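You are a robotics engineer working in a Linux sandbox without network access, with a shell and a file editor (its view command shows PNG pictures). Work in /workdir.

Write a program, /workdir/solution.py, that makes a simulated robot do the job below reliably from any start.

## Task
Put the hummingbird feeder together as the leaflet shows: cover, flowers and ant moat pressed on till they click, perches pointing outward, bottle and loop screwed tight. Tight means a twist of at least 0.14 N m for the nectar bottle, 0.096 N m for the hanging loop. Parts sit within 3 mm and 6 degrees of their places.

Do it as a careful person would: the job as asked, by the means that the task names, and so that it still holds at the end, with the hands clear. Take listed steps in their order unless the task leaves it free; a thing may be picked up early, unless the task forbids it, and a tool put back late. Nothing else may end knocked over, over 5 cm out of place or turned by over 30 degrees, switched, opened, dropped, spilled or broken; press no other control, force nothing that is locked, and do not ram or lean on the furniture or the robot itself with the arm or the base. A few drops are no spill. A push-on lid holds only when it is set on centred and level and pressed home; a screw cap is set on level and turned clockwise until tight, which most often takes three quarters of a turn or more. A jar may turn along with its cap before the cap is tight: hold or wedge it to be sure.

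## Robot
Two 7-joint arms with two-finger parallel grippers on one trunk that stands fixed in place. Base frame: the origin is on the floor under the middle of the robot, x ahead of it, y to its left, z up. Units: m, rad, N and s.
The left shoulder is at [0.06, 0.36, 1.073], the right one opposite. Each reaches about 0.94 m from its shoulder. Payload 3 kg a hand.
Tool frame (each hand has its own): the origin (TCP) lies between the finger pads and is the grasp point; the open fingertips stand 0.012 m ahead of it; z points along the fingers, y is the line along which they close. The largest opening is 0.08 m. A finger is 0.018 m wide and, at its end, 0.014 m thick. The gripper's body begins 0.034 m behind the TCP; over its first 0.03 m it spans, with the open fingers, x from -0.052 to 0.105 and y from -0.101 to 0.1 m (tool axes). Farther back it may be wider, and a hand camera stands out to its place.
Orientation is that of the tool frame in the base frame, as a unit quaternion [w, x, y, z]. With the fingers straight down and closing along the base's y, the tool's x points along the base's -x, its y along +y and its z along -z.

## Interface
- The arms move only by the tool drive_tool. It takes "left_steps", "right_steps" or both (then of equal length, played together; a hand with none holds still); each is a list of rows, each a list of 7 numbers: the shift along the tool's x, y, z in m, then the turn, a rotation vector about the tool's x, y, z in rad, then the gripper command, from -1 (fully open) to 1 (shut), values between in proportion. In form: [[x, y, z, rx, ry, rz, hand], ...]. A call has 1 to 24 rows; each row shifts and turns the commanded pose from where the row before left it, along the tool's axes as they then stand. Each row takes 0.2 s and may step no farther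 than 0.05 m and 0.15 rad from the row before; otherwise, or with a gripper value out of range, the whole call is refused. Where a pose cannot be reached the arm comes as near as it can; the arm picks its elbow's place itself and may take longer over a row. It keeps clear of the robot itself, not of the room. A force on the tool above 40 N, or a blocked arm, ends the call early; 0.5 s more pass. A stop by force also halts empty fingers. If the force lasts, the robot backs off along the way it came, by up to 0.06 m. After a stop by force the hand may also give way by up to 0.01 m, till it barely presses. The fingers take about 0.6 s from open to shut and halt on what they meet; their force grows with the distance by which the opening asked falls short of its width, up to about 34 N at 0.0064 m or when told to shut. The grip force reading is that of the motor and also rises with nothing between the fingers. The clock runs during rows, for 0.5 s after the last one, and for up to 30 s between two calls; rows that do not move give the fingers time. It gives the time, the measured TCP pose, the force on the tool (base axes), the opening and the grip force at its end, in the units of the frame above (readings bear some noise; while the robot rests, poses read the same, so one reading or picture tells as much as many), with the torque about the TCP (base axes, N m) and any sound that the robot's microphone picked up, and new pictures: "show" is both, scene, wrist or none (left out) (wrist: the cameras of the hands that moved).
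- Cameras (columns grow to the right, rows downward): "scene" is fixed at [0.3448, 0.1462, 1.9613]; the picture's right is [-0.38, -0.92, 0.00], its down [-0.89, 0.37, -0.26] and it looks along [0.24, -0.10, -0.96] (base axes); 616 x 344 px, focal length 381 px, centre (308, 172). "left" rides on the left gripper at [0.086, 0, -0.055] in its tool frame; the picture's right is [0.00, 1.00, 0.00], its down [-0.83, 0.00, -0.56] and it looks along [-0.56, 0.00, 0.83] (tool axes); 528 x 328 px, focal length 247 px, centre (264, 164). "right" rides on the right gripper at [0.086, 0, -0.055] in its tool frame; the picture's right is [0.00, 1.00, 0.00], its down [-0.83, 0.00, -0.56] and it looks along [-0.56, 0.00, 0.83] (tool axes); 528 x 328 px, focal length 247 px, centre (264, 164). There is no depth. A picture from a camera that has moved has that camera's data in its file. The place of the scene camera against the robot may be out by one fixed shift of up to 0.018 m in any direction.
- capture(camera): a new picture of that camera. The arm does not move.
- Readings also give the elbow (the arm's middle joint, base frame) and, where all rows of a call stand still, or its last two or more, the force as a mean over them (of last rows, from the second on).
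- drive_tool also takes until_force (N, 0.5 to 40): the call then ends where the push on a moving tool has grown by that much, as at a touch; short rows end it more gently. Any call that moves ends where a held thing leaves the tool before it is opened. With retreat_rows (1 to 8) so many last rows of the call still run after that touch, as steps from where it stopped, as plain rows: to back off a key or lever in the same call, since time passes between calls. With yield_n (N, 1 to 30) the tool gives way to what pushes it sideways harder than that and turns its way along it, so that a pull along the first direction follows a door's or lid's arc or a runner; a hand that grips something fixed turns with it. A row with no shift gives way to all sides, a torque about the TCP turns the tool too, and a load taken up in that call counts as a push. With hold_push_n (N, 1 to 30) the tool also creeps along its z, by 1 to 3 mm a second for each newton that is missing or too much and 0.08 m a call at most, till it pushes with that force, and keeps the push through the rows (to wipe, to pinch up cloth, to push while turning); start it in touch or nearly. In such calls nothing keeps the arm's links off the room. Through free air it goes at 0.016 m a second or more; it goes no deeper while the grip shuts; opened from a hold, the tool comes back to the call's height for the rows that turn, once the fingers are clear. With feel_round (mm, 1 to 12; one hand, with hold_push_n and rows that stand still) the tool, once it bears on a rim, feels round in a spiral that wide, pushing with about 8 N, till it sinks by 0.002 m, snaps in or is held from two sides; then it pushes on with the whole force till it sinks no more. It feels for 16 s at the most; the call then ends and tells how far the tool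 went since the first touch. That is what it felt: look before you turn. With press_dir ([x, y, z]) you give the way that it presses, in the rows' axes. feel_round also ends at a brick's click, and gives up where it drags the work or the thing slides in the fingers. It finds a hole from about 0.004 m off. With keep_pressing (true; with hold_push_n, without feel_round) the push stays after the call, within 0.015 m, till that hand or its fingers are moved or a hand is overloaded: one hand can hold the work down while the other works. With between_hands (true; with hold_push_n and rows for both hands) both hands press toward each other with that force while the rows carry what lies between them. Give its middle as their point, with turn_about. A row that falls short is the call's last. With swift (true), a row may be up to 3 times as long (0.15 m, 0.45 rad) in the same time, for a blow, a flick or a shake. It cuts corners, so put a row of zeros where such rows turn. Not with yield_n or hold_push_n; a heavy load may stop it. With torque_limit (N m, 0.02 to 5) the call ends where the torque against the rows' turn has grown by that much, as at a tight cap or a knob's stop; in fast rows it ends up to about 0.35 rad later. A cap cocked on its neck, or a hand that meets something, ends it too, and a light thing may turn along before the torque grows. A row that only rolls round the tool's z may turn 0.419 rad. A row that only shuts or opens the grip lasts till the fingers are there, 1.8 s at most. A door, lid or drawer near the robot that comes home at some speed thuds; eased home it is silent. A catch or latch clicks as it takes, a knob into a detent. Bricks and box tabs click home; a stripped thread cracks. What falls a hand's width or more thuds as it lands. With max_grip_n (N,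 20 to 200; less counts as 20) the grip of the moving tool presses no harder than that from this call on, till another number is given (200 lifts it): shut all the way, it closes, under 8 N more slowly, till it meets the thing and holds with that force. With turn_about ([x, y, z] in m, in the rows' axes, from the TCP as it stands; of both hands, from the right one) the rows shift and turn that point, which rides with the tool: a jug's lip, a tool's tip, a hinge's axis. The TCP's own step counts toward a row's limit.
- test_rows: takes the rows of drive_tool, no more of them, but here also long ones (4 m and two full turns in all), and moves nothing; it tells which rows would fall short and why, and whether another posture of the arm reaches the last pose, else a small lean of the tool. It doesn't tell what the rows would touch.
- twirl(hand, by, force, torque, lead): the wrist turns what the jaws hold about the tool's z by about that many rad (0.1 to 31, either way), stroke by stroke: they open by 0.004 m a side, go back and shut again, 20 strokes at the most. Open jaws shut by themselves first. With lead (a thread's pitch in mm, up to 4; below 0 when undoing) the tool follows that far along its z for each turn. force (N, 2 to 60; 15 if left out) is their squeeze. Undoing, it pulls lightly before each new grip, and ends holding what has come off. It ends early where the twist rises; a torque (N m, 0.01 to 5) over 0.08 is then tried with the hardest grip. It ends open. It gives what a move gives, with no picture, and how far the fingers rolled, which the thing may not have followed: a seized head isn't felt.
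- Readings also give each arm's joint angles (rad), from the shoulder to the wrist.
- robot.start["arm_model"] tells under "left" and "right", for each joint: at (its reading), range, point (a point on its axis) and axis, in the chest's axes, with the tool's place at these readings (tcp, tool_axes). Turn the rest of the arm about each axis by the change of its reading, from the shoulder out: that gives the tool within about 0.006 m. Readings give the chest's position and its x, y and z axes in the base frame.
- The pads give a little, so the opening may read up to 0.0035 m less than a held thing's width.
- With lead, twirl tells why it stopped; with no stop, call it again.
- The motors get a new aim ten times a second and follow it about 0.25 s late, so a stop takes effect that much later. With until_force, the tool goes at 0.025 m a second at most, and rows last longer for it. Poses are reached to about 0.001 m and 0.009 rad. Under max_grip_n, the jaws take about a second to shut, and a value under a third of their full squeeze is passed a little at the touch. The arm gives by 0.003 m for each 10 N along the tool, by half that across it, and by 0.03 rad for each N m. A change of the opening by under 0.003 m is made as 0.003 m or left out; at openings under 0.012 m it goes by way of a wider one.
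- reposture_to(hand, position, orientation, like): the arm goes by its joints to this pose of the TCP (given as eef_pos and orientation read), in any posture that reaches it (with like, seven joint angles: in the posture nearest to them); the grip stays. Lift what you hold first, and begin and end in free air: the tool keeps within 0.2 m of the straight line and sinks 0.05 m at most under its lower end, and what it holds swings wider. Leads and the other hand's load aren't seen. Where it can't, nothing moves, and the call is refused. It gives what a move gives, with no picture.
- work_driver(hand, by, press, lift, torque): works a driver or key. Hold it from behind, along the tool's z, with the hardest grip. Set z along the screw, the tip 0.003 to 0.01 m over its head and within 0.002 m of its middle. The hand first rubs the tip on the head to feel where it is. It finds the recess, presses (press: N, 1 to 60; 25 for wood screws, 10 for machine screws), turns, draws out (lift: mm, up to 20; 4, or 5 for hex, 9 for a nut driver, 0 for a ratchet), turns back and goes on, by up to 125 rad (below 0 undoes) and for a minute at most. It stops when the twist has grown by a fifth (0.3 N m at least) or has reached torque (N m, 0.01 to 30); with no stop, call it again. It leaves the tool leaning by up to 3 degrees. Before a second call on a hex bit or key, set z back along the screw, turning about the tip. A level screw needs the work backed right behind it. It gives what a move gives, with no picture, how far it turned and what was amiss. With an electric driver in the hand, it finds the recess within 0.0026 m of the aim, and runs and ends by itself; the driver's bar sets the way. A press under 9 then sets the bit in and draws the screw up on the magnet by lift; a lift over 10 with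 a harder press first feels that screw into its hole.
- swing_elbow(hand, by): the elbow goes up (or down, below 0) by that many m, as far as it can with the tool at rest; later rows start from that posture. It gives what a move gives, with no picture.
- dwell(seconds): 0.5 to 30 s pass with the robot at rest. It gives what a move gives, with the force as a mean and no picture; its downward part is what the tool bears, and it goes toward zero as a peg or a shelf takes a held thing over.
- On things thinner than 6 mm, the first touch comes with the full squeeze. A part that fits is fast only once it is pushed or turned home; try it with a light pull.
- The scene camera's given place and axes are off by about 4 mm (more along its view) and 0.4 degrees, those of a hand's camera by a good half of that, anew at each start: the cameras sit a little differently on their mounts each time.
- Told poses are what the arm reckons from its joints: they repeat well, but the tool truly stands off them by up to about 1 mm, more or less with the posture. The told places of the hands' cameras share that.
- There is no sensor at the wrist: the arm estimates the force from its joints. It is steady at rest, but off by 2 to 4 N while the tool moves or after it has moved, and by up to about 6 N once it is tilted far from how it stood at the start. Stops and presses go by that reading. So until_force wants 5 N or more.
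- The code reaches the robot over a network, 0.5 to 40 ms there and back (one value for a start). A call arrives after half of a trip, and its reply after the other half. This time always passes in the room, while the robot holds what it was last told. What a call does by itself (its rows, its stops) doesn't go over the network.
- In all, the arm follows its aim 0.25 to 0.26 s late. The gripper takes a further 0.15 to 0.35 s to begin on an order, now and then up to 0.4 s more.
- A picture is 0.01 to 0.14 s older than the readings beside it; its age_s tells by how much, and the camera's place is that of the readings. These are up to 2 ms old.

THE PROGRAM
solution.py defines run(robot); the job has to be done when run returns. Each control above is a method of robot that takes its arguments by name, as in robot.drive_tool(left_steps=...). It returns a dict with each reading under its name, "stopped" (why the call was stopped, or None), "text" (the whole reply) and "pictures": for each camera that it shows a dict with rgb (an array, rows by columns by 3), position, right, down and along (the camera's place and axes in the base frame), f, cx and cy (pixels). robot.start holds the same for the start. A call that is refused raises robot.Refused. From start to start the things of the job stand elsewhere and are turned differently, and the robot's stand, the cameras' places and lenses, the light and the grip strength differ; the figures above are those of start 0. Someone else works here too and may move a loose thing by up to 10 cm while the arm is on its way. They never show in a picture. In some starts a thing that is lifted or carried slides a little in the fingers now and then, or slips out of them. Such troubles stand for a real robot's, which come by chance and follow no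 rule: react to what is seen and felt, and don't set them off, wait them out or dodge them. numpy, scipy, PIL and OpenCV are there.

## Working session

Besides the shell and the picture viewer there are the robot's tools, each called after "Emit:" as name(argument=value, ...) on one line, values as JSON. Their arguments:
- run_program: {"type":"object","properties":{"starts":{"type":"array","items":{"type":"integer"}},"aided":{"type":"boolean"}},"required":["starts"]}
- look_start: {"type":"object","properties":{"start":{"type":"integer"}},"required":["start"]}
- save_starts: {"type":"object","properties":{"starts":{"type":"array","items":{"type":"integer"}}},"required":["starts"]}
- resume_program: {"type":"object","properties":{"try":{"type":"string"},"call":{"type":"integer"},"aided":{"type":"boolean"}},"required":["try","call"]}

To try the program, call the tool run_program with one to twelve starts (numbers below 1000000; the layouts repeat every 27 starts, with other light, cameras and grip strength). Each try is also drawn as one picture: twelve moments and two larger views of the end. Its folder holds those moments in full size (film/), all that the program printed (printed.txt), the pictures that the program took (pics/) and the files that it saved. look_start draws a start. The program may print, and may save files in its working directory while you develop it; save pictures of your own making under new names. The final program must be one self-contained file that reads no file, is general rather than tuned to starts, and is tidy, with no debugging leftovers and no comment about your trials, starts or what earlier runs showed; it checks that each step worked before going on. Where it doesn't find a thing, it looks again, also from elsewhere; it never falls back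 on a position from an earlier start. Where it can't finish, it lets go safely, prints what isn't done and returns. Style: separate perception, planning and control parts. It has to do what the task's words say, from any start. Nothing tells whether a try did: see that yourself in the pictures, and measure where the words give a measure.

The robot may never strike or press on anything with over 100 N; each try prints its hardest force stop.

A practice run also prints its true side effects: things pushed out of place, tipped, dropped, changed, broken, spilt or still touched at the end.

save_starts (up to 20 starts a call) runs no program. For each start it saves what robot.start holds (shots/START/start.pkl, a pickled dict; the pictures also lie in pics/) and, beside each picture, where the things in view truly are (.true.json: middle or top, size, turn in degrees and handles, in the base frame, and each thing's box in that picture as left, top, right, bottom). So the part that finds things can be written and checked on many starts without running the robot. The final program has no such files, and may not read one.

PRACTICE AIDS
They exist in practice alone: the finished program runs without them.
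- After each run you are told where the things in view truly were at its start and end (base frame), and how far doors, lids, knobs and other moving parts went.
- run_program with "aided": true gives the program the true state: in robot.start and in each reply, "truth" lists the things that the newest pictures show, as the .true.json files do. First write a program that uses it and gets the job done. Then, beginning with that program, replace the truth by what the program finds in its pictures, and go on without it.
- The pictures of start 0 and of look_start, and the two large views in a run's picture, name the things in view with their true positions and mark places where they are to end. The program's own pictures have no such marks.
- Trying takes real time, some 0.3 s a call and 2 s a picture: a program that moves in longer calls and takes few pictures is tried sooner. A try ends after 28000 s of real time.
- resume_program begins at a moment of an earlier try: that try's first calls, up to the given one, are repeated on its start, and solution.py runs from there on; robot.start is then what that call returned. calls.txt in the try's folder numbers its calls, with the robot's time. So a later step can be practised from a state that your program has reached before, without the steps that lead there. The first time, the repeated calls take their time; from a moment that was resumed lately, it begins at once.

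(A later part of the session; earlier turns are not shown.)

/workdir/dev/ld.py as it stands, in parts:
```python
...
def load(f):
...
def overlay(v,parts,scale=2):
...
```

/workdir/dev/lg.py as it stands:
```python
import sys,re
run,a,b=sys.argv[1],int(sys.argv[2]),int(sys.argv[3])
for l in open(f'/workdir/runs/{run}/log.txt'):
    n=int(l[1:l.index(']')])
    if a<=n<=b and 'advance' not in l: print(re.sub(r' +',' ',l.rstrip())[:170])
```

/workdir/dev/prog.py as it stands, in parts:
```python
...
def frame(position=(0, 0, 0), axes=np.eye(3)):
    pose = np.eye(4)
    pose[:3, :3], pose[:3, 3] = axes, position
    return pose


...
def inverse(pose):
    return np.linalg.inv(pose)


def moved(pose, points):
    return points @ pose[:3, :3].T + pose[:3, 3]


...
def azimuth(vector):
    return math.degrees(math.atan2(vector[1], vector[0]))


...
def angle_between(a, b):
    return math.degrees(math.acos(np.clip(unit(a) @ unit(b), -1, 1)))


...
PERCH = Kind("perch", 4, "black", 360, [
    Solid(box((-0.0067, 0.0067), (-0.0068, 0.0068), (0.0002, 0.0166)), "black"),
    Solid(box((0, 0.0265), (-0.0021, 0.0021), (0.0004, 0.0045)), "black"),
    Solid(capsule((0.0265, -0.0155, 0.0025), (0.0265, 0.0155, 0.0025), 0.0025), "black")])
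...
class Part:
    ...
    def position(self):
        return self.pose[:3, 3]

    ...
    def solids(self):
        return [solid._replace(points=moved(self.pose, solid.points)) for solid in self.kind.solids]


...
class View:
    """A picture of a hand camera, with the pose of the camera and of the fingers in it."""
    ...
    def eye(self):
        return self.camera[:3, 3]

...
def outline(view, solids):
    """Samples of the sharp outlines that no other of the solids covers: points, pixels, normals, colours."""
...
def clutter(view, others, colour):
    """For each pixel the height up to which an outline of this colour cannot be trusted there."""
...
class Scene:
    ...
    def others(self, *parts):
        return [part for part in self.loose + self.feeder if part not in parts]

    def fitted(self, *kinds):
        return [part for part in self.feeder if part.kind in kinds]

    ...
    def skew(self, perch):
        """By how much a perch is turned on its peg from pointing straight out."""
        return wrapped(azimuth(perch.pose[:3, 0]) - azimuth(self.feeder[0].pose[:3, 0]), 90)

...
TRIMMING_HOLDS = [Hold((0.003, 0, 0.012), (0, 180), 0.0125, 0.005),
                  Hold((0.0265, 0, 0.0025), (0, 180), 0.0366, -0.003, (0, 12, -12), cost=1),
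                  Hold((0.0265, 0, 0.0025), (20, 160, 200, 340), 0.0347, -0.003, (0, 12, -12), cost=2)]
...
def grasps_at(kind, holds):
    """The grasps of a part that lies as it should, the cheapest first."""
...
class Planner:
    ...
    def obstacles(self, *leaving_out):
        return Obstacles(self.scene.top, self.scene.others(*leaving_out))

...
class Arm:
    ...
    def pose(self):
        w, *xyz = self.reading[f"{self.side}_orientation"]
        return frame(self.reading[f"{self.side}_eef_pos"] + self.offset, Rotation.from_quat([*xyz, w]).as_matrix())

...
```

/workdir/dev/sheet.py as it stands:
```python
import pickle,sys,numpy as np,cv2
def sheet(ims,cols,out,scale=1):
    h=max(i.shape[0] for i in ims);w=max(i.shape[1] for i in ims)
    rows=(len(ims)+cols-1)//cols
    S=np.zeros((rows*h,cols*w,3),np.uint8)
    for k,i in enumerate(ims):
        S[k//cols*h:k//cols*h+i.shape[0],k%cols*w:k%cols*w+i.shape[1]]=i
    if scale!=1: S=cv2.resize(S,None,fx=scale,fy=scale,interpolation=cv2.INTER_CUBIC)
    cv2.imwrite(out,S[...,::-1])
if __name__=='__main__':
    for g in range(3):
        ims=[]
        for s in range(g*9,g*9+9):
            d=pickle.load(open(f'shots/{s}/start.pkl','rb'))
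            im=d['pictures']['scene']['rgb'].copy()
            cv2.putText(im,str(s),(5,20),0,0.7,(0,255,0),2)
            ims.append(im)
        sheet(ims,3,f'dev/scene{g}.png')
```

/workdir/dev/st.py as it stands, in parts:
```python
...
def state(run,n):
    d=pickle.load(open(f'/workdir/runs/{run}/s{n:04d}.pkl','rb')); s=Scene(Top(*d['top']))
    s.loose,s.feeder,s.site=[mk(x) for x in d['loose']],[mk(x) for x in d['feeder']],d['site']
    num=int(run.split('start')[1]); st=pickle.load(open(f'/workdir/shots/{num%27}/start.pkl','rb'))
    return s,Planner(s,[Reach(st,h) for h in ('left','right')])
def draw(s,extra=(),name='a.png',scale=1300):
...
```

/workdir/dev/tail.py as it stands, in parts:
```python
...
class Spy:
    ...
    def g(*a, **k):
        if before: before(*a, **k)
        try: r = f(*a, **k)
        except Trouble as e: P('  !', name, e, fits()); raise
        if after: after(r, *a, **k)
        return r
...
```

View /workdir/dev/a.png

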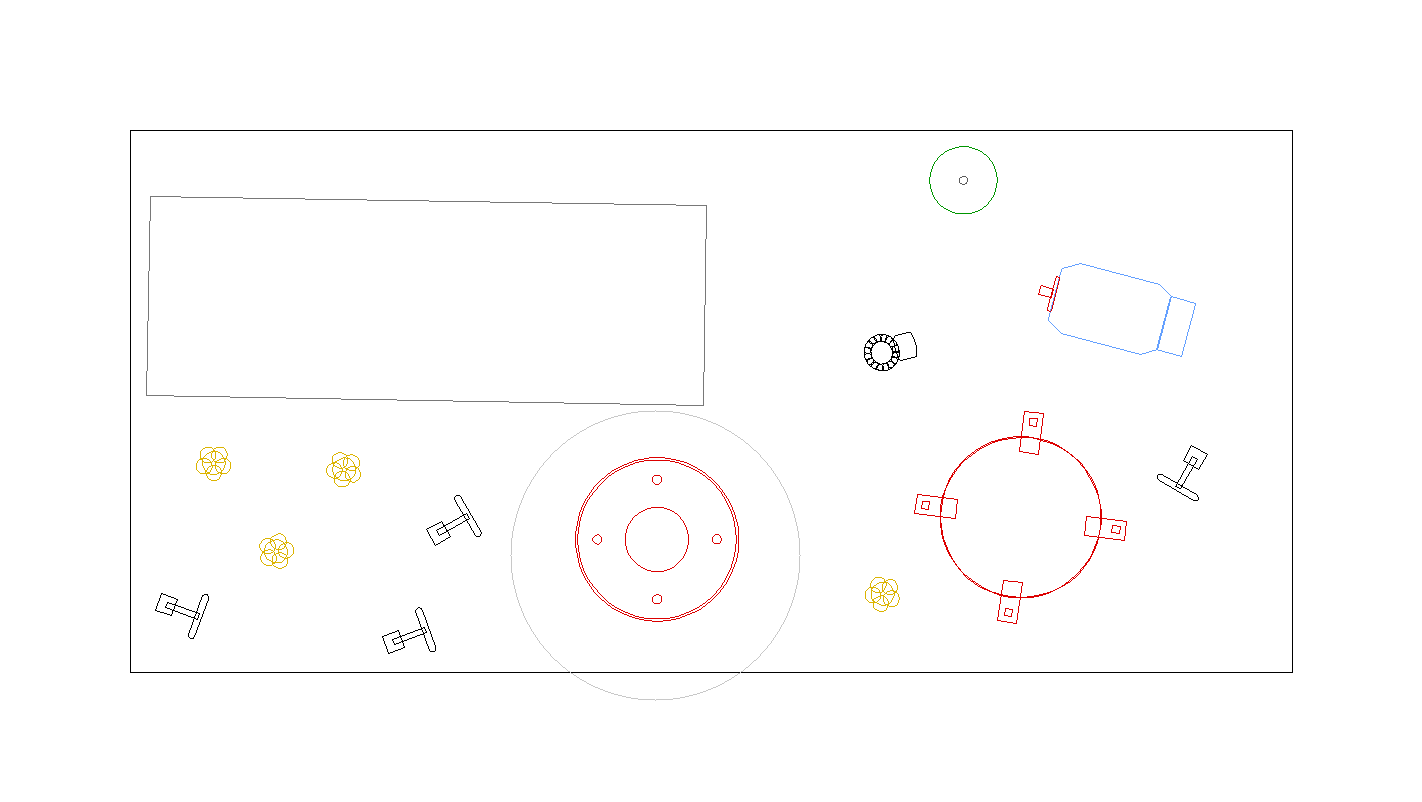

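```bash
cd /workdir/dev; python lg.py 042_start5 500 640 | grep -v "text" | cut -c1-150 | head -90
```

```text
[505] screw 15 z 1.0101 F 22.4
[506] feeder base turn -12.6 [ 0.7366 -0.3021 0.888 ] err [ 1.6 -1.1 2.9] yaw -0.2 tilt 0/0 0.68/422
[509] MOVE right moat seat cost 0.0 [ 0.738 -0.458] -> [ 0.737 -0.302] pitch 0 t999
[512] measure moat err [ 1.6 -0.9 3.5] yaw 0.2 tilt 0/0 0.66/173
[521] held [ 0.4 0.6 -0.6] [-0.1 -0.4 -0.3] w 0.0512 err [0.5 0.5 3.7] yaw -0.5 tilt 1/0 0.71/192
[521] feeder bottle turn -0.0 [ 0.7369 -0.3007 0.92 ] err [0.9 0.3 3. ] yaw 11.5 tilt 0/0 0.58/234
[526] press 6 1.0 False
[527] press 14 2.0 False
[528] press 21 0.9 True
[532] feeder bottle turn -0.0 [ 0.7373 -0.3016 0.92 ] err [0.3 0.4 3. ] yaw 11.5 tilt 0/0 0.73/106
[532] confirm err [0.3 0.4 3. ] yaw -0.5 tilt 0/0 rel -0.3 0.81/200
[532] MOVE right loop seat cost 1.3 [ 0.657 -0.463] -> [ 0.737 -0.302] pitch 20 t1045
[534] measure loop err [ 1.7 -0.8 2.9] yaw -3.2 tilt 106/102 0.31/126 0.34/127 0.53/131
[544] ! check_load the loop has shifted between the fingers 0.14/169 0.15/130 0.19/132
[544] ! carry_out the loop has shifted between the fingers
[544] SETBACK the loop has shifted between the fingers
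[552] elbow off right [-0. 0.15 0.03]
[562] call swing_elbow right [ 0.1 -0.6 -0.2 2.4 -0.1 1.3 -0. ]
[570] stock top 0.888 loo[ 0.66 -0.46]
[578] inspect loop 4 askew False fitted False [ 0.656 -0.463 0.897] lean 0 err [ 1.7 -0.7 2.9] yaw -3.3 tilt 106/106 0.89/675 0.90/679 0.90/679
[578] MOVE right loop seat cost 1.3 [ 0.656 -0.463] -> [ 0.742 -0.301] pitch 20 t1145
[581] measure loop err [ 1.7 -0.6 2.9] yaw -1.8 tilt 106/106 0.31/138 0.29/128 0.47/134
[591] held [ 0.6 -1.5 -0.2] [-4.1 -0.3 0.1] w 0.0188 err [1. 0.5 2. ] yaw 1.4 tilt 0/0 0.78/218 0.84/215 0.86/215
[591] feeder moat turn -0.0 [ 0.7416 -0.3005 1.0275] err [4.6 1.5 3. ] yaw -0.5 tilt 0/0 1.00/12
[596] press 6 5.7 False
[597] press 9 5.7 False
[598] search z 1.0671 False
[601] held [ 0.5 0. -0. ] [-2. -0.4 0.2] w 0.0188 err [1. 1. 1.8] yaw 0.4 tilt 1/0 0.83/218 0.85/221 0.82/223
[601] feeder moat turn -0.0 [ 0.7416 -0.3005 1.0275] err [5.6 4.5 3. ] yaw -0.5 tilt 0/0 0.00/11
[606] press 6 6.0 False
[607] press 9 6.0 False
[608] search z 1.0661 False
[611] held [ 0.7 0. -0.7] [-3. 2.9 -1.2] w 0.0188 err [1. 1.3 2.2] yaw -1.1 tilt 3/3 0.69/212 0.85/210 0.82/212
[611] feeder moat turn -0.0 [ 0.7416 -0.3005 1.0275] err [ 5.6 11.5 3. ] yaw -0.5 tilt 0/0 0.00/13
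[616] press 6 5.6 False
[617] press 9 2.7 False
[618] press 9 2.6 False
[619] press 16 2.5 False
[622] ! measure_feeder the feeder is not where it was 0.09/143
[622] ! confirm the feeder is not where it was
[622] ! carry_out the feeder is not where it was
[622] SETBACK the feeder is not where it was
[636] call swing_elbow right [ 0.2 -0.7 -0.3 2.4 -0.2 1.4 0. ]
```

```bash
cd /workdir/dev; python lg.py 042_start3 465 530 | grep -v "text" | cut -c1-150 | head -50; echo; python lg.py 042_start4 540 600 | grep -v "text" | cut -c1-150 | head -40
```

```text
[465] measure loop err [-0.9 -1.2 -1.1] yaw 0.0 tilt 106/106 0.25/175 0.32/199 0.28/188
[481] measure loop err [-0. -1.3 -1.1] yaw 1.5 tilt 106/106 0.39/223 0.41/220 0.18/225
[481] MOVE right loop seat cost 1.3 [ 0.691 -0.507] -> [ 0.75 -0.335] pitch 20 t958
[484] measure loop err [ 0.1 -1.5 -1.1] yaw 0.9 tilt 106/106 0.30/127 0.34/128 0.34/126
[491] held [ 1. 0.8 -0.3] [ 6.7 -0.3 -0.7] w 0.0189 err [-0.5 -0.2 -1.2] yaw 0.2 tilt 0/0 0.70/195 0.83/193 0.79/193
[491] feeder moat turn -0.0 [ 0.7498 -0.3353 1.0235] err [-0.2 -0.3 -1. ] yaw 0.5 tilt 0/0 1.00/30
[496] press 6 1.6 False
[497] press 9 1.6 False
[498] press 16 1.4 False
[503] ! measure_feeder the feeder is not where it was 0.12/147
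[503] ! confirm the feeder is not where it was
[503] ! carry_out the feeder is not where it was
[503] SETBACK the feeder is not where it was
[525] stock top 0.884
[528] feeder base turn 0.3 [ 0.7272 -0.3294 0.884 ] err [-0.8 -1.4 -1.1] yaw -1.0 tilt 0/0 0.80/319

[542] held [ 1.5 -0.4 0.8] [-0. -0.1 0.2] w 0.0508 err [ 1.2 -0.2 2.4] yaw -0.1 tilt 0/0 0.49/173 0.51/175 0.47/177
[542] feeder bottle turn 0.0 [0.7102 0.0177 0.92 ] err [1.2 0.7 3. ] yaw -12.5 tilt 0/0 0.74/144
[547] press 6 -0.3 False
[548] press 14 0.8 False
[549] press 21 -0.4 True
[553] feeder bottle turn 0.0 [0.7098 0.0183 0.92 ] err [1.8 0.3 3. ] yaw -12.5 tilt 0/0 0.93/100
[553] confirm err [1.8 0.3 3. ] yaw 0.5 tilt 0/0 rel -44.3 0.58/211
[553] MOVE right loop seat cost 1.7 [ 0.804 -0.116] -> [0.71 0.018] pitch 20 t1144
[556] measure loop err [ 1.7 -0.1 2.9] yaw 0.9 tilt 106/106 0.27/128 0.26/136 0.33/153
[566] held [ 1.1 0.9 -0. ] [ 2.2 -0.2 -0.1] w 0.0187 err [ 0.8 -0.2 2.5] yaw -0.5 tilt 0/0 0.77/218 0.77/217 0.77/224
[566] feeder moat turn -0.0 [0.7098 0.0183 1.0275] err [1.8 0.3 3. ] yaw 0.5 tilt 0/0 0.96/23
[571] press 6 0.2 False
[572] press 9 0.2 False
[576] ! measure_feeder the feeder is not where it was 0.05/152
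[576] ! confirm the feeder is not where it was
[576] ! carry_out the feeder is not where it was
[576] SETBACK the feeder is not where it was
[597] stock top 0.888
[600] feeder base turn 0.9 [ 0.7154 -0.002 0.888 ] err [1.4 1. 2.9] yaw -0.3 tilt 0/0 0.90/350
```

```bash
cd /workdir/dev; python lg.py 042_start3 484 503 | cut -c1-200; python lg.py 042_start4 566 576 | cut -c1-200; sed -n 490,506p ../runs/042_start3/calls.txt | cut -c1-220; ls ../runs/042_start3 | grep -v pkl; python ld.py 042_start3 491 503
```

```text
[484] measure loop err [ 0.1 -1.5 -1.1] yaw 0.9 tilt 106/106 0.30/127 0.34/128 0.34/126
[491] held [ 1. 0.8 -0.3] [ 6.7 -0.3 -0.7] w 0.0189 err [-0.5 -0.2 -1.2] yaw 0.2 tilt 0/0 0.70/195 0.83/193 0.79/193
[491] feeder moat turn -0.0 [ 0.7498 -0.3353 1.0235] err [-0.2 -0.3 -1. ] yaw 0.5 tilt 0/0 1.00/30
[496] press 6 1.6 False
[497] press 9 1.6 False
[498] press 16 1.4 False
[503] ! measure_feeder the feeder is not where it was 0.12/147
[503] ! confirm the feeder is not where it was
[503] ! carry_out the feeder is not where it was
[503] SETBACK the feeder is not where it was
[566] held [ 1.1 0.9 -0. ] [ 2.2 -0.2 -0.1] w 0.0187 err [ 0.8 -0.2 2.5] yaw -0.5 tilt 0/0 0.77/218 0.77/217 0.77/224
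[566] feeder moat turn -0.0 [0.7098 0.0183 1.0275] err [1.8 0.3 3. ] yaw 0.5 tilt 0/0 0.96/23
[571] press 6 0.2 False
[572] press 9 0.2 False
[576] ! measure_feeder the feeder is not where it was 0.05/152
[576] ! confirm the feeder is not where it was
[576] ! carry_out the feeder is not where it was
[576] SETBACK the feeder is not where it was
490 765.7 s drive_tool
491 765.7 s capture
492 766.6 s drive_tool
493 767.3 s drive_tool
494 768.0 s drive_tool
495 768.7 s drive_tool
496 772.6 s drive_tool
497 774.5 s drive_tool
498 776.6 s drive_tool
499 777.9 s drive_tool
500 778.8 s drive_tool
501 779.5 s drive_tool
502 780.2 s drive_tool
503 780.2 s capture
504 781.8 s drive_tool
505 782.5 s drive_tool
506 783.4 s drive_tool
calls.txt
film
film.png
log.txt
pics
printed.txt
solution.py
```

View /workdir/dev/a.png

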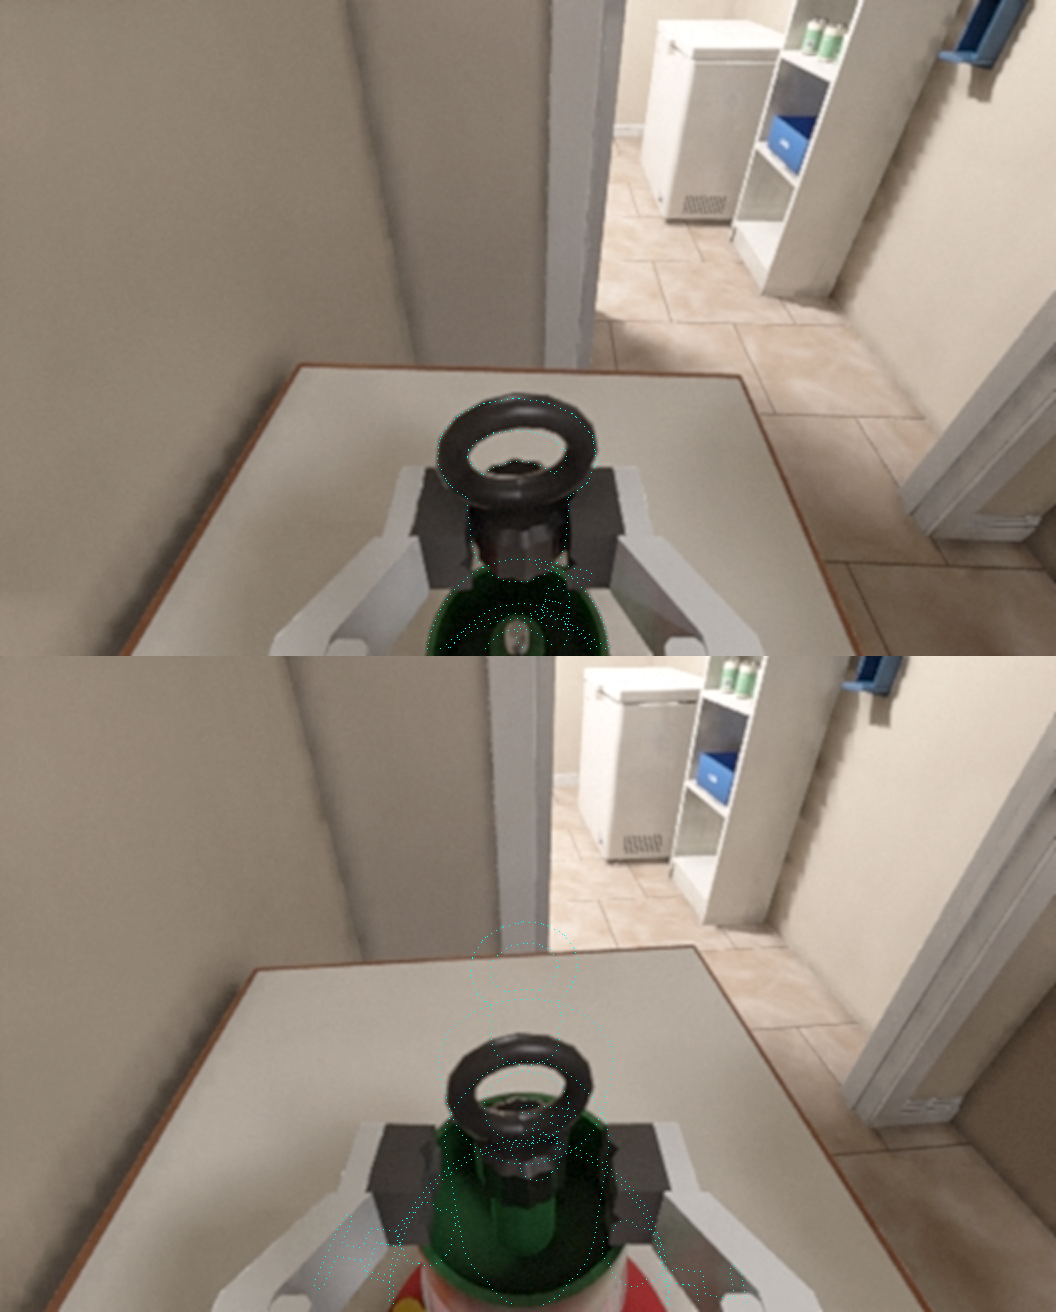

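```bash
cd /workdir/dev; cat > z2.py <<'E'
from ld import *
import itertools
for run,n in (('042_start3',491),('042_start5',591)):
    (s,v,g,held),t=load(f'/workdir/runs/{run}/d{n:04d}_feeder.pkl')
    (s2,v2,p2,tool),t=load(f'/workdir/runs/{run}/d{n:04d}_held.pkl')
    print('tool axis',tool[:3,2].round(2),'x',tool[:3,0].round(2), 'loop over moat',held.position-g.position)
    cam0,f0,h0=v.camera.copy(),v.fingers,held.pose.copy()
    for dz,back,side in itertools.product((-0.03,-0.015,0,0.02),(0,0.03,0.05,0.07),(0,0.05)):
        M=frame(dz*Z-back*tool[:3,2]+side*tool[:3,1])
        w=View(v.rgb,v.focal,v.centre+0.5,M@cam0,[moved(M,f) for f in f0]); held.pose=M@h0
        lim=clutter(w,s.others(g),'green'); pts,px,out=outline(w,[x for x in g.solids() if x.colour=='green'])
        c,r=px.round().astype(int).T; k=lim[r,c]<pts[:,2]+0.001; pts,out=pts[k],out[k]
        local=w.local(pts); slope=np.c_[out,-(out*local[:,:2]).sum(1)/local[:,2]]*w.focal/local[:,2:]; pull=(slope@w.camera[:3,:3].T)[:,:2]
        ev=np.linalg.eigvalsh(pull.T@pull+np.eye(2)/0.003**2)
        print(dz,back,side,k.sum(),(1e3/np.sqrt(ev)).round(2))
    break
E
python z2.py; python lg.py 042_start0 540 720 | grep -v "text\|screw\|feeder base\|press" | cut -c1-150 | head -50
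```

```text
tool axis [ 0.04 -1.   -0.07] x [ 0.   -0.07  1.  ] loop over moat [-0.00133142  0.00020269  0.08577401]
-0.03 0 0 0 [3. 3.]
-0.03 0 0.05 85 [0.11 0.08]
-0.03 0.03 0 35 [0.32 0.1 ]
-0.03 0.03 0.05 97 [0.12 0.08]
-0.03 0.05 0 0 [3. 3.]
-0.03 0.05 0.05 104 [0.14 0.08]
-0.03 0.07 0 69 [0.2  0.14]
-0.03 0.07 0.05 109 [0.15 0.09]
-0.015 0 0 0 [3. 3.]
-0.015 0 0.05 66 [0.17 0.09]
-0.015 0.03 0 48 [0.18 0.09]
-0.015 0.03 0.05 70 [0.14 0.1 ]
-0.015 0.05 0 0 [3. 3.]
-0.015 0.05 0.05 82 [0.16 0.1 ]
-0.015 0.07 0 31 [0.46 0.23]
-0.015 0.07 0.05 91 [0.18 0.1 ]
0 0 0 33 [0.39 0.11]
0 0 0.05 10 [2.72 0.19]
0 0.03 0 43 [0.14 0.12]
0 0.03 0.05 57 [0.2  0.12]
0 0.05 0 56 [0.3  0.11]
0 0.05 0.05 66 [0.17 0.13]
0 0.07 0 0 [3. 3.]
0 0.07 0.05 73 [0.19 0.12]
0.02 0 0 69 [0.12 0.11]
0.02 0 0.05 11 [1.44 0.19]
0.02 0.03 0 34 [0.22 0.13]
0.02 0.03 0.05 46 [0.41 0.13]
0.02 0.05 0 31 [0.32 0.14]
0.02 0.05 0.05 39 [0.3  0.17]
0.02 0.07 0 28 [0.5  0.24]
0.02 0.07 0.05 54 [0.22 0.16]
[541] confirm err [-3.2 -2. -0.6] yaw 0.1 tilt 0/0 rel 7.5 0.86/118
[551] confirm err [-2.6 -1.8 -0.6] yaw 0.1 tilt 0/0 rel 0.9 0.98/123
[551] trimmed skew 0.9
[551] TRIM [ 0.599 -0.054 0.89 ] skew -0.6
[554] confirm err [-2.5 2.2 -0.6] yaw 0.7 tilt 0/0 rel 2.5 0.98/121
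[554] trimmed skew 2.5
[554] TRIM [ 0.733 -0.112 0.89 ] skew 0.1
[557] confirm err [ 0.6 -3. -0.6] yaw 0.8 tilt 0/0 rel 5.7 0.73/104
[567] confirm err [ 0.9 -2.9 -0.6] yaw 0.9 tilt 0/0 rel -4.1 0.74/101
[573] ! trim a part has slipped out of the right hand
[573] SETBACK a part has slipped out of the right hand
[594] stock top 0.884
[594] TRIM [ 0.697 -0.016 0.89 ] skew 1.7
[597] confirm err [ 0.7 1.7 -0.6] yaw -0.5 tilt 0/0 rel -4.5 0.88/138
[607] confirm err [ 0.1 1.1 -0.6] yaw -0.3 tilt 0/0 rel 0.8 0.96/136
[607] trimmed skew 0.8
[608] DONE setbacks 1 t1215
```

```bash
cd /workdir/dev; python lg.py 042_start0 528 720 | cut -c1-170 | head -50; cat y1.py; python y1.py 042_start0 | tail -22
```

```text
[534] screw 15 z 1.0778 F 15.8
[535] feeder base turn -9.5 [ 0.6684 -0.083 0.8841] err [ 0.4 -1. -1. ] yaw -1.1 tilt 0/0 0.80/351
[538] TRIM [ 0.639 -0.151 0.89 ] skew -0.1
[541] feeder base turn -0.3 [ 0.6673 -0.0846 0.8841] err [-1.7 -2.6 -1. ] yaw -1.4 tilt 0/0 0.58/189
[541] confirm err [-3.2 -2. -0.6] yaw 0.1 tilt 0/0 rel 7.5 0.86/118
[551] feeder base turn -0.4 [ 0.6667 -0.0841 0.8841] err [-1.3 -2.1 -1. ] yaw -0.9 tilt 0/0 0.61/176
[551] confirm err [-2.6 -1.8 -0.6] yaw 0.1 tilt 0/0 rel 0.9 0.98/123
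[551] trimmed skew 0.9
[551] TRIM [ 0.599 -0.054 0.89 ] skew -0.6
[554] feeder base turn 0.0 [ 0.6654 -0.0817 0.8841] err [-2.6 0.3 -1. ] yaw -0.8 tilt 0/0 0.68/192
[554] confirm err [-2.5 2.2 -0.6] yaw 0.7 tilt 0/0 rel 2.5 0.98/121
[554] trimmed skew 2.5
[554] TRIM [ 0.733 -0.112 0.89 ] skew 0.1
[557] feeder base turn -0.1 [ 0.6686 -0.0836 0.8841] err [ 0.6 -1.6 -1. ] yaw -0.9 tilt 0/0 0.64/211
[557] confirm err [ 0.6 -3. -0.6] yaw 0.8 tilt 0/0 rel 5.7 0.73/104
[567] feeder base turn -0.1 [ 0.6687 -0.0836 0.8841] err [ 0.7 -1.6 -1. ] yaw -1.0 tilt 0/0 0.52/185
[567] confirm err [ 0.9 -2.9 -0.6] yaw 0.9 tilt 0/0 rel -4.1 0.74/101
[573] text ['stopped in row 4 (right hand): the held thing left the tool; the commanded pose is now the measured one']
[573] ! trim a part has slipped out of the right hand
[573] SETBACK a part has slipped out of the right hand
[594] stock top 0.884
[594] TRIM [ 0.697 -0.016 0.89 ] skew 1.7
[597] feeder base turn 0.0 [ 0.6663 -0.0825 0.8841] err [ 0.3 1.5 -1. ] yaw 0.0 tilt 0/0 0.50/131
[597] confirm err [ 0.7 1.7 -0.6] yaw -0.5 tilt 0/0 rel -4.5 0.88/138
[607] feeder base turn -0.1 [ 0.6666 -0.0825 0.8841] err [ 0.6 1.5 -1. ] yaw -0.1 tilt 0/0 0.50/123
[607] confirm err [ 0.1 1.1 -0.6] yaw -0.3 tilt 0/0 rel 0.8 0.96/136
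[607] trimmed skew 0.8
[608] DONE setbacks 1 t1215
import sys,glob,pickle,numpy as np
w=lambda a,p:(a+p/2)%p-p/2
for run in sys.argv[1:]:
  for d in sorted(glob.glob(f'/workdir/runs/{run}*')):
    print(d); last=None; base=None
    for f in sorted(glob.glob(d+'/d*_*.pkl')):
        T=pickle.load(open(f,'rb'))[1]; B=[t for t in T if 'base' in t['name']]
        if not B: continue
        b=B[0]; out={}
        for t in T:
            if 'perch' in t['name'] and abs(t['centre'][2]-0.899)<0.003:
                v=np.subtract(t['centre'],b['centre']); k=round((np.degrees(np.arctan2(v[1],v[0])))/90)%4
                out[k]=int(w(t['yaw']-b['yaw'],90))
        if out and (last is None or any(abs(out[k]-last.get(k,99))>1 for k in out)):
            print('  ',f.split('/')[-1][1:-4],'base',b['yaw'],out); last={**(last or {}),**out}
/workdir/runs/042_start0
   0111_feeder base -4.0 {1: 1}
   0134_feeder base -4.0 {0: 0, 1: 1}
   0157_feeder base -4.0 {0: 0, 1: 1, 2: 0}
   0178_feeder base -4.0 {0: 0, 1: 1, 3: 0, 2: 0}
   0318_feeder base -4.0 {0: 0, 1: 0, 3: -3, 2: 3}
   0366_feeder base -4.0 {0: 1, 1: -2, 3: -3, 2: 2}
   0437_feeder base -14.0 {0: 2, 1: 1, 3: 8, 2: 3}
   0462_feeder base -13.0 {0: 3, 1: 1, 3: 7, 2: 0}
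   0535_feeder base -22.0 {0: 3, 1: -5, 3: 6, 2: 0}
   0551_feeder base -23.0 {0: 4, 1: -5, 3: 0, 2: 1}
   0567_feeder base -23.0 {0: -6, 1: -5, 3: 0, 2: 1}
   0594_stock base -24.0 {0: 5, 1: -4, 3: -7, 2: -5}
   0607_feeder base -24.0 {0: 5, 1: 1, 3: -7, 2: -5}
```

```bash
cd /workdir/dev; python lg.py 042_start6 535 900 | grep -v "screw\|feeder base" | cut -c1-170 | head -90;  python y1.py 042_start6 | tail -12
```

```text
[538] press 6 1.1 False
[539] press 14 1.4 False
[540] text ['heard: snap']
[540] press 21 0.4 True
[544] feeder bottle turn 0.0 [ 0.6114 -0.0581 0.9158] err [-1.6 -0.1 -1.2] yaw -37.7 tilt 0/0 0.78/105
[544] confirm err [-1.6 -0.1 -1.2] yaw 0.3 tilt 0/0 rel 14.3 0.64/198
[544] MOVE right loop seat cost 1.7 [ 0.57 -0.261] -> [ 0.611 -0.058] pitch 20 t1067
[546] measure loop err [-2. -0.1 -1.1] yaw 0.6 tilt 106/106 0.27/122 0.40/129 0.43/133
[556] held [-0. -0. -0.] [-0. 0. 0.] w 0.0189 err [ 1.7 -1.8 -4.2] yaw 3.2 tilt 0/2 0.27/158 0.25/158 0.23/123
[556] feeder moat turn 0.0 [ 0.6114 -0.0581 1.0233] err [-1.6 -0.1 -1.2] yaw 0.3 tilt 0/0 0.77/13
[561] press 6 3.8 False
[562] press 9 3.8 False
[563] press 16 3.8 False
[566] feeder moat turn 0.0 [ 0.6138 -0.0595 1.0233] err [ 0.8 -1.5 -1.2] yaw 0.3 tilt 0/0 0.78/152
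[566] ! confirm the loop is not seen in its place 0.13/242
[566] ! carry_out the loop is not seen in its place
[566] SETBACK the loop is not seen in its place
[587] stock top 0.884 loo[0.7 0.05]
[596] inspect loop 4 askew False fitted False [0.697 0.051 0.893] lean 0 err [ 0. 0.2 -1.1] yaw 3.3 tilt 106/106 0.90/601 0.91/605 0.92/603
[596] MOVE left loop lay cost 2.3 [0.697 0.051] -> [0.604 0.113] pitch 0 t1182
[597] call swing_elbow left [ 0. 0.5 0.5 1.6 -0.4 0.9 -2.7]
[600] measure loop err [ 0.5 -0. -1.1] yaw 2.4 tilt 106/106 0.31/147 0.23/189 0.27/187
[606] text ['stopped in row 5 (left hand): the force on the tool passed its limit at 40 N (the readings are from after the stop); the commanded pose is now the measured o
[609] text ['stopped in row 1 (left hand): the held thing left the tool; the commanded pose is now the measured one']
[609] ! carry_out a part has slipped out of the left hand
[609] SETBACK a part has slipped out of the left hand
[630] stock top 0.884 loo[0.61 0.13]
[639] inspect loop 4 askew False fitted False [0.606 0.125 0.893] lean 0 err [ 0.4 0. -1.1] yaw 3.1 tilt 106/106 0.88/671 0.88/675 0.89/671
[639] MOVE left loop seat cost 1.4 [0.606 0.125] -> [ 0.616 -0.06 ] pitch 20 t1268
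[641] measure loop err [ 1.9 0.7 -1.1] yaw 1.8 tilt 106/106 0.34/123 0.42/134 0.38/120
[649] text ['heard: thud', 'stopped in row 16 (left hand): the held thing left the tool; the commanded pose is now the measured one']
[649] ! carry_out a part has slipped out of the left hand
[649] SETBACK a part has slipped out of the left hand
[663] call swing_elbow right [ 0.1 -0.6 -0.2 2.4 -0.1 1.4 -0. ]
[671] stock top 0.884 loo[0.52 0.19]
[680] inspect loop 4 askew False fitted False [0.519 0.194 0.893] lean 0 err [-0.5 1.4 -1.1] yaw 1.9 tilt 106/102 0.83/682 0.24/568 0.21/703
[680] MOVE left loop seat cost 1.4 [0.519 0.194] -> [ 0.615 -0.059] pitch 20 t1337
[682] measure loop err [ 0.8 0.7 -1.1] yaw 3.4 tilt 106/102 0.24/234 0.77/219 0.25/230
[692] held [-0.3 0.8 -0.2] [16.1 3.3 -1.9] w 0.0205 err [ 2.2 1.5 -1.7] yaw 1.4 tilt 3/3 0.31/189 0.71/182 0.60/181
[692] feeder moat turn 0.0 [ 0.6139 -0.0572 1.0233] err [ 0.9 0.8 -1.2] yaw 0.3 tilt 0/0 1.00/31
[697] press 6 -0.7 False
[698] press 9 -0.8 False
[702] feeder moat turn 0.0 [ 0.614 -0.0569 1.0235] err [ 2. 2.1 -1. ] yaw 0.3 tilt 0/0 0.79/149
[702] confirm err [ 2. 2.1 -1.9] yaw -0.4 tilt 0/0 rel 4.6 0.78/240
[801] TRIM [ 0.582 -0.124 0.89 ] skew 0.0
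[803] call swing_elbow right [ 0. -0.6 -0.1 2.4 -0.1 1.4 -0.1]
[805] confirm err [-3.6 0.8 -0.7] yaw 0.8 tilt 0/0 rel 3.6 0.91/122
[815] confirm err [-3.9 -1. -0.7] yaw 0.2 tilt 0/0 rel 1.4 0.93/123
[815] trimmed skew 1.4
[815] TRIM [0.646 0.006 0.89 ] skew 1.5
[818] confirm err [ 3.5 0.6 -0.7] yaw 0.1 tilt 0/0 rel 8.6 0.74/133
[827] confirm err [ 3. 1.3 -0.7] yaw 0.9 tilt 0/0 rel 8.7 0.81/124
[837] confirm err [ 3.2 1.1 -0.7] yaw 0.9 tilt 0/0 rel 8.8 0.81/126
[847] confirm err [ 2.9 2.1 -0.7] yaw 0.4 tilt 0/0 rel 8.8 0.77/127
[855] trimmed skew 0.0
[855] TRIM [ 0.678 -0.097 0.89 ] skew 0.3
[855] trimmed skew 0.3
[855] TRIM [ 0.552 -0.02 0.89 ] skew -0.0
[858] confirm err [-3.4 4.1 -0.7] yaw 1.3 tilt 0/0 rel 4.0 0.97/126
[868] confirm err [-3.1 4.1 -0.7] yaw 0.9 tilt 0/0 rel 1.7 0.97/120
[868] trimmed skew 1.7
[869] DONE setbacks 5 t1707
   0110_feeder base -94.0 {2: 1}
   0132_feeder base -94.0 {2: 1, 0: 1}
   0156_feeder base -93.0 {1: 0, 2: 1, 0: 0}
   0197_feeder base -93.0 {1: 0, 2: 1, 0: 0, 3: 0}
   0264_feeder base -93.0 {1: 1, 2: 0, 0: 0, 3: 5}
   0363_feeder base -93.0 {1: 1, 2: 0, 0: 0, 3: 0}
   0471_feeder base -93.0 {1: -1, 2: 0, 0: 1, 3: 0}
   0518_feeder base -107.0 {1: -1, 2: 1, 0: 3, 3: 1}
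   0702_feeder base -104.0 {1: 8, 2: 1, 0: 0, 3: 0}
   0725_feeder base -104.0 {1: 6, 2: 0, 0: 1, 3: 0}
   0815_feeder base -118.0 {1: 8, 2: 3, 0: 3, 3: 1}
   0868_feeder base -121.0 {1: 6, 2: 0, 0: 4, 3: 1}
```

```bash
cd /workdir/dev; cat > z3.py <<'E'
from st import *
import sys
s,pl=state(sys.argv[1],int(sys.argv[2]))
for p in s.fitted(PERCH):
    picks=pl.picks(p,pl.obstacles(p),grasps_at(PERCH,TRIMMING_HOLDS),8)
    print(p.position.round(3),'skew %.1f'%s.skew(p))
    for c,r,g in picks[:3]:
        t=p.pose@g.pose; print('   ',round(c,2),r.side,g.width,g.pose[:3,3].round(4),'tilt %.0f'%angle_between(t[:3,2],-Z),'x',g.pose[:3,0].round(2),'y',g.pose[:3,1].round(2))
draw(s)
E
ls ../runs/042_start6/s08*; python z3.py 042_start6 815;  python z3.py 042_start0 554; sed -n 818,828p ../runs/042_start6/calls.txt; python ld.py 042_start6 818 827
```

```text
../runs/042_start6/s0801.pkl
../runs/042_start6/s0815.pkl
../runs/042_start6/s0855.pkl
../runs/042_start6/s0868.pkl
[ 0.546 -0.024  0.89 ] skew -0.0
    0.9 right 0.0125 [0.0057 0.     0.0194] tilt 20 x [ 0.94  0.   -0.34] y [ 0. -1.  0.]
    0.98 right 0.0125 [0.0041 0.     0.0184] tilt 10 x [ 0.98  0.   -0.17] y [ 0. -1.  0.]
    0.99 left 0.0125 [0.0041 0.     0.0184] tilt 10 x [ 0.98  0.   -0.17] y [ 0. -1.  0.]
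[ 0.676 -0.094  0.89 ] skew 0.3
[0.646 0.006 0.89 ] skew 1.5
    2.85 left 0.0347 [0.0265 0.     0.009 ] tilt 0 x [ 0.94 -0.34  0.  ] y [-0.34 -0.94  0.  ]
[ 0.576 -0.124  0.89 ] skew 1.4
    0.88 right 0.0125 [0.0057 0.     0.0194] tilt 20 x [ 0.94  0.   -0.34] y [ 0. -1.  0.]
    1.0 right 0.0366 [0.0265 0.     0.009 ] tilt 0 x [1. 0. 0.] y [ 0. -1.  0.]
    1.14 right 0.0125 [0.007  0.     0.0198] tilt 27 x [ 0.89  0.   -0.45] y [ 0. -1.  0.]
[ 0.695 -0.014  0.89 ] skew 1.7
    1.08 left 0.0125 [0.0041 0.     0.0184] tilt 10 x [ 0.98  0.   -0.17] y [ 0. -1.  0.]
    2.0 left 0.0347 [0.0265 0.     0.009 ] tilt 0 x [ 0.94 -0.34  0.  ] y [-0.34 -0.94  0.  ]
[ 0.733 -0.112  0.89 ] skew 0.1
    3.36 right 0.0347 [ 0.0295 -0.0011  0.0114] tilt 20 x [ 0.88 -0.32 -0.34] y [-0.34 -0.94  0.  ]
[ 0.598 -0.052  0.89 ] skew 2.5
    0.7 right 0.0125 [0.0057 0.     0.0194] tilt 20 x [ 0.94  0.   -0.34] y [ 0. -1.  0.]
    0.95 right 0.0125 [0.0041 0.     0.0184] tilt 10 x [ 0.98  0.   -0.17] y [ 0. -1.  0.]
    0.95 left 0.0125 [0.0041 0.     0.0184] tilt 10 x [ 0.98  0.   -0.17] y [ 0. -1.  0.]
[ 0.636 -0.149  0.89 ] skew 0.9
    0.71 right 0.0125 [0.0057 0.     0.0194] tilt 20 x [ 0.94  0.   -0.34] y [ 0. -1.  0.]
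    0.91 right 0.0125 [0.007  0.     0.0198] tilt 27 x [ 0.89  0.   -0.45] y [ 0. -1.  0.]
    1.0 right 0.0366 [0.0265 0.     0.009 ] tilt 0 x [1. 0. 0.] y [ 0. -1.  0.]
818 1297.7 s capture
819 1299.1 s drive_tool
820 1300.0 s drive_tool
821 1300.7 s drive_tool
822 1303.1 s drive_tool
823 1304.4 s drive_tool
824 1305.3 s drive_tool
825 1306.3 s drive_tool
826 1307.0 s drive_tool
827 1307.1 s capture
828 1308.4 s drive_tool
```

View /workdir/dev/a.png

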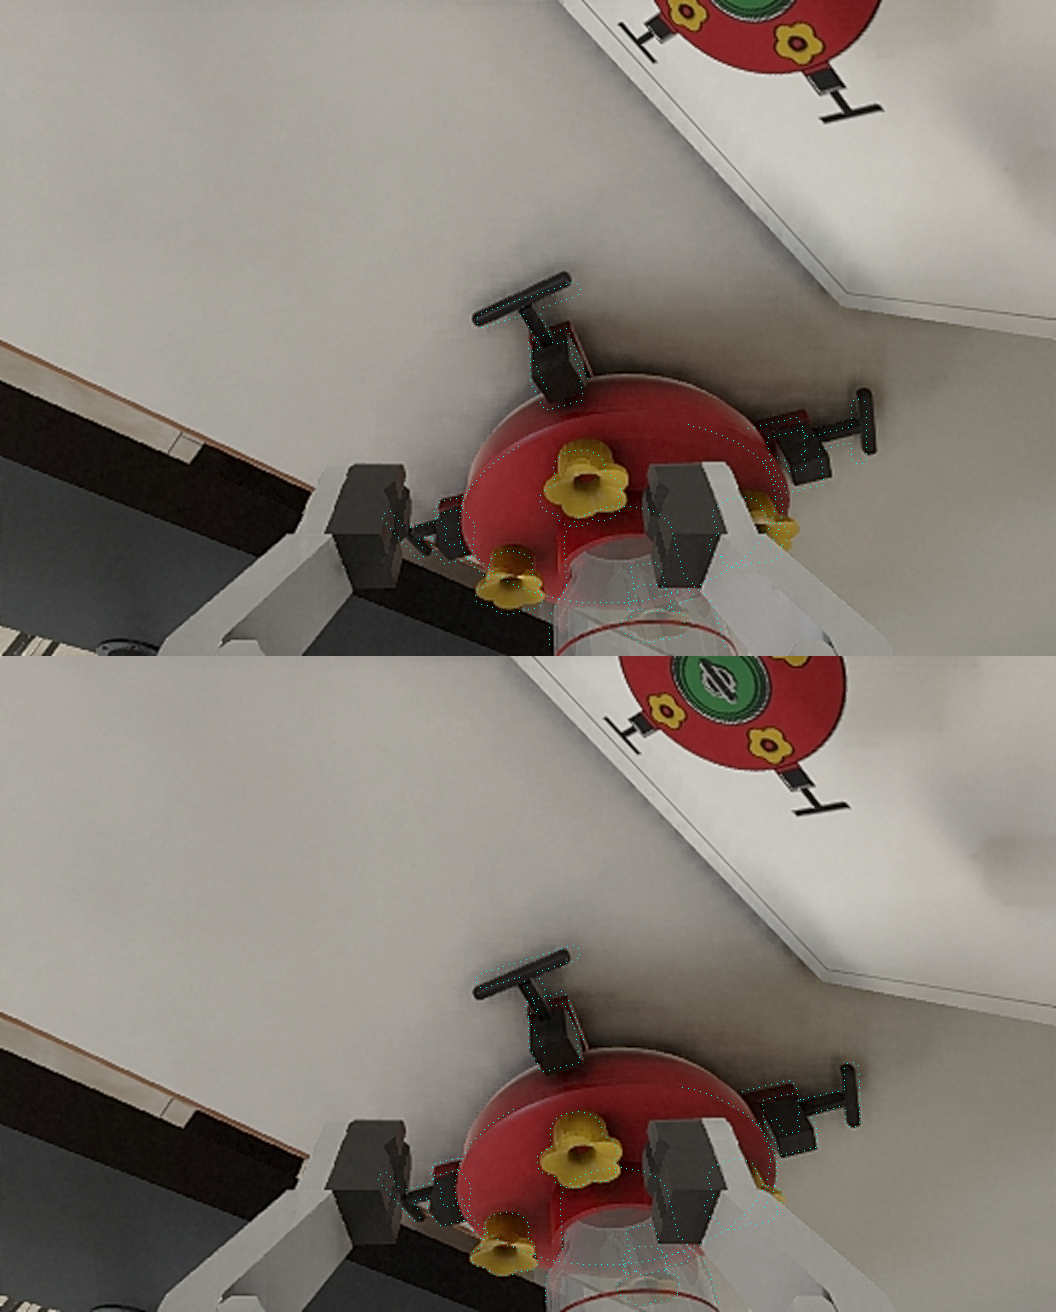

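```bash
cd /workdir/dev; cat > z4.py <<'E'
from ld import *
ims=[]
for a in sys.argv[1:]:
    run,n=a.split(':')
    (s,v,p,tool),t=load(f'/workdir/runs/{run}/d{int(n):04d}_held.pkl')
    T=[x for x in t if p.kind.name in x['name']]
    c=moved(p.pose,(p.kind.points.min(0)+p.kind.points.max(0))/2)
    print(a,[( (inverse(tool)[:3,:3]@(np.array(x['centre'])-c)*1e3).round(1),x['tilt'],x['yaw']) for x in T], azimuth(p.pose[:3,0]))
    im=overlay(v,[p],4); ims.append(im[600:1312,700:1420])
sheet(ims,2,'/workdir/dev/a.png',1)
E
python z4.py 042_start5:544 042_start6:556 042_start5:591 042_start6:692
```

```text
042_start5:544 [(array([1. , 0.5, 7.6]), 8, -6.0)] 12.581095895804019
042_start6:556 [(array([ 4.3, -0.1,  2.2]), 2, -141.0)] -137.75416885798583
042_start5:591 [(array([-1.4,  0. ,  0.3]), 0, 7.0)] 12.509785289140405
042_start6:692 [(array([1.8, 1.1, 0.8]), 3, -3.0)] -17.733984896910002
```

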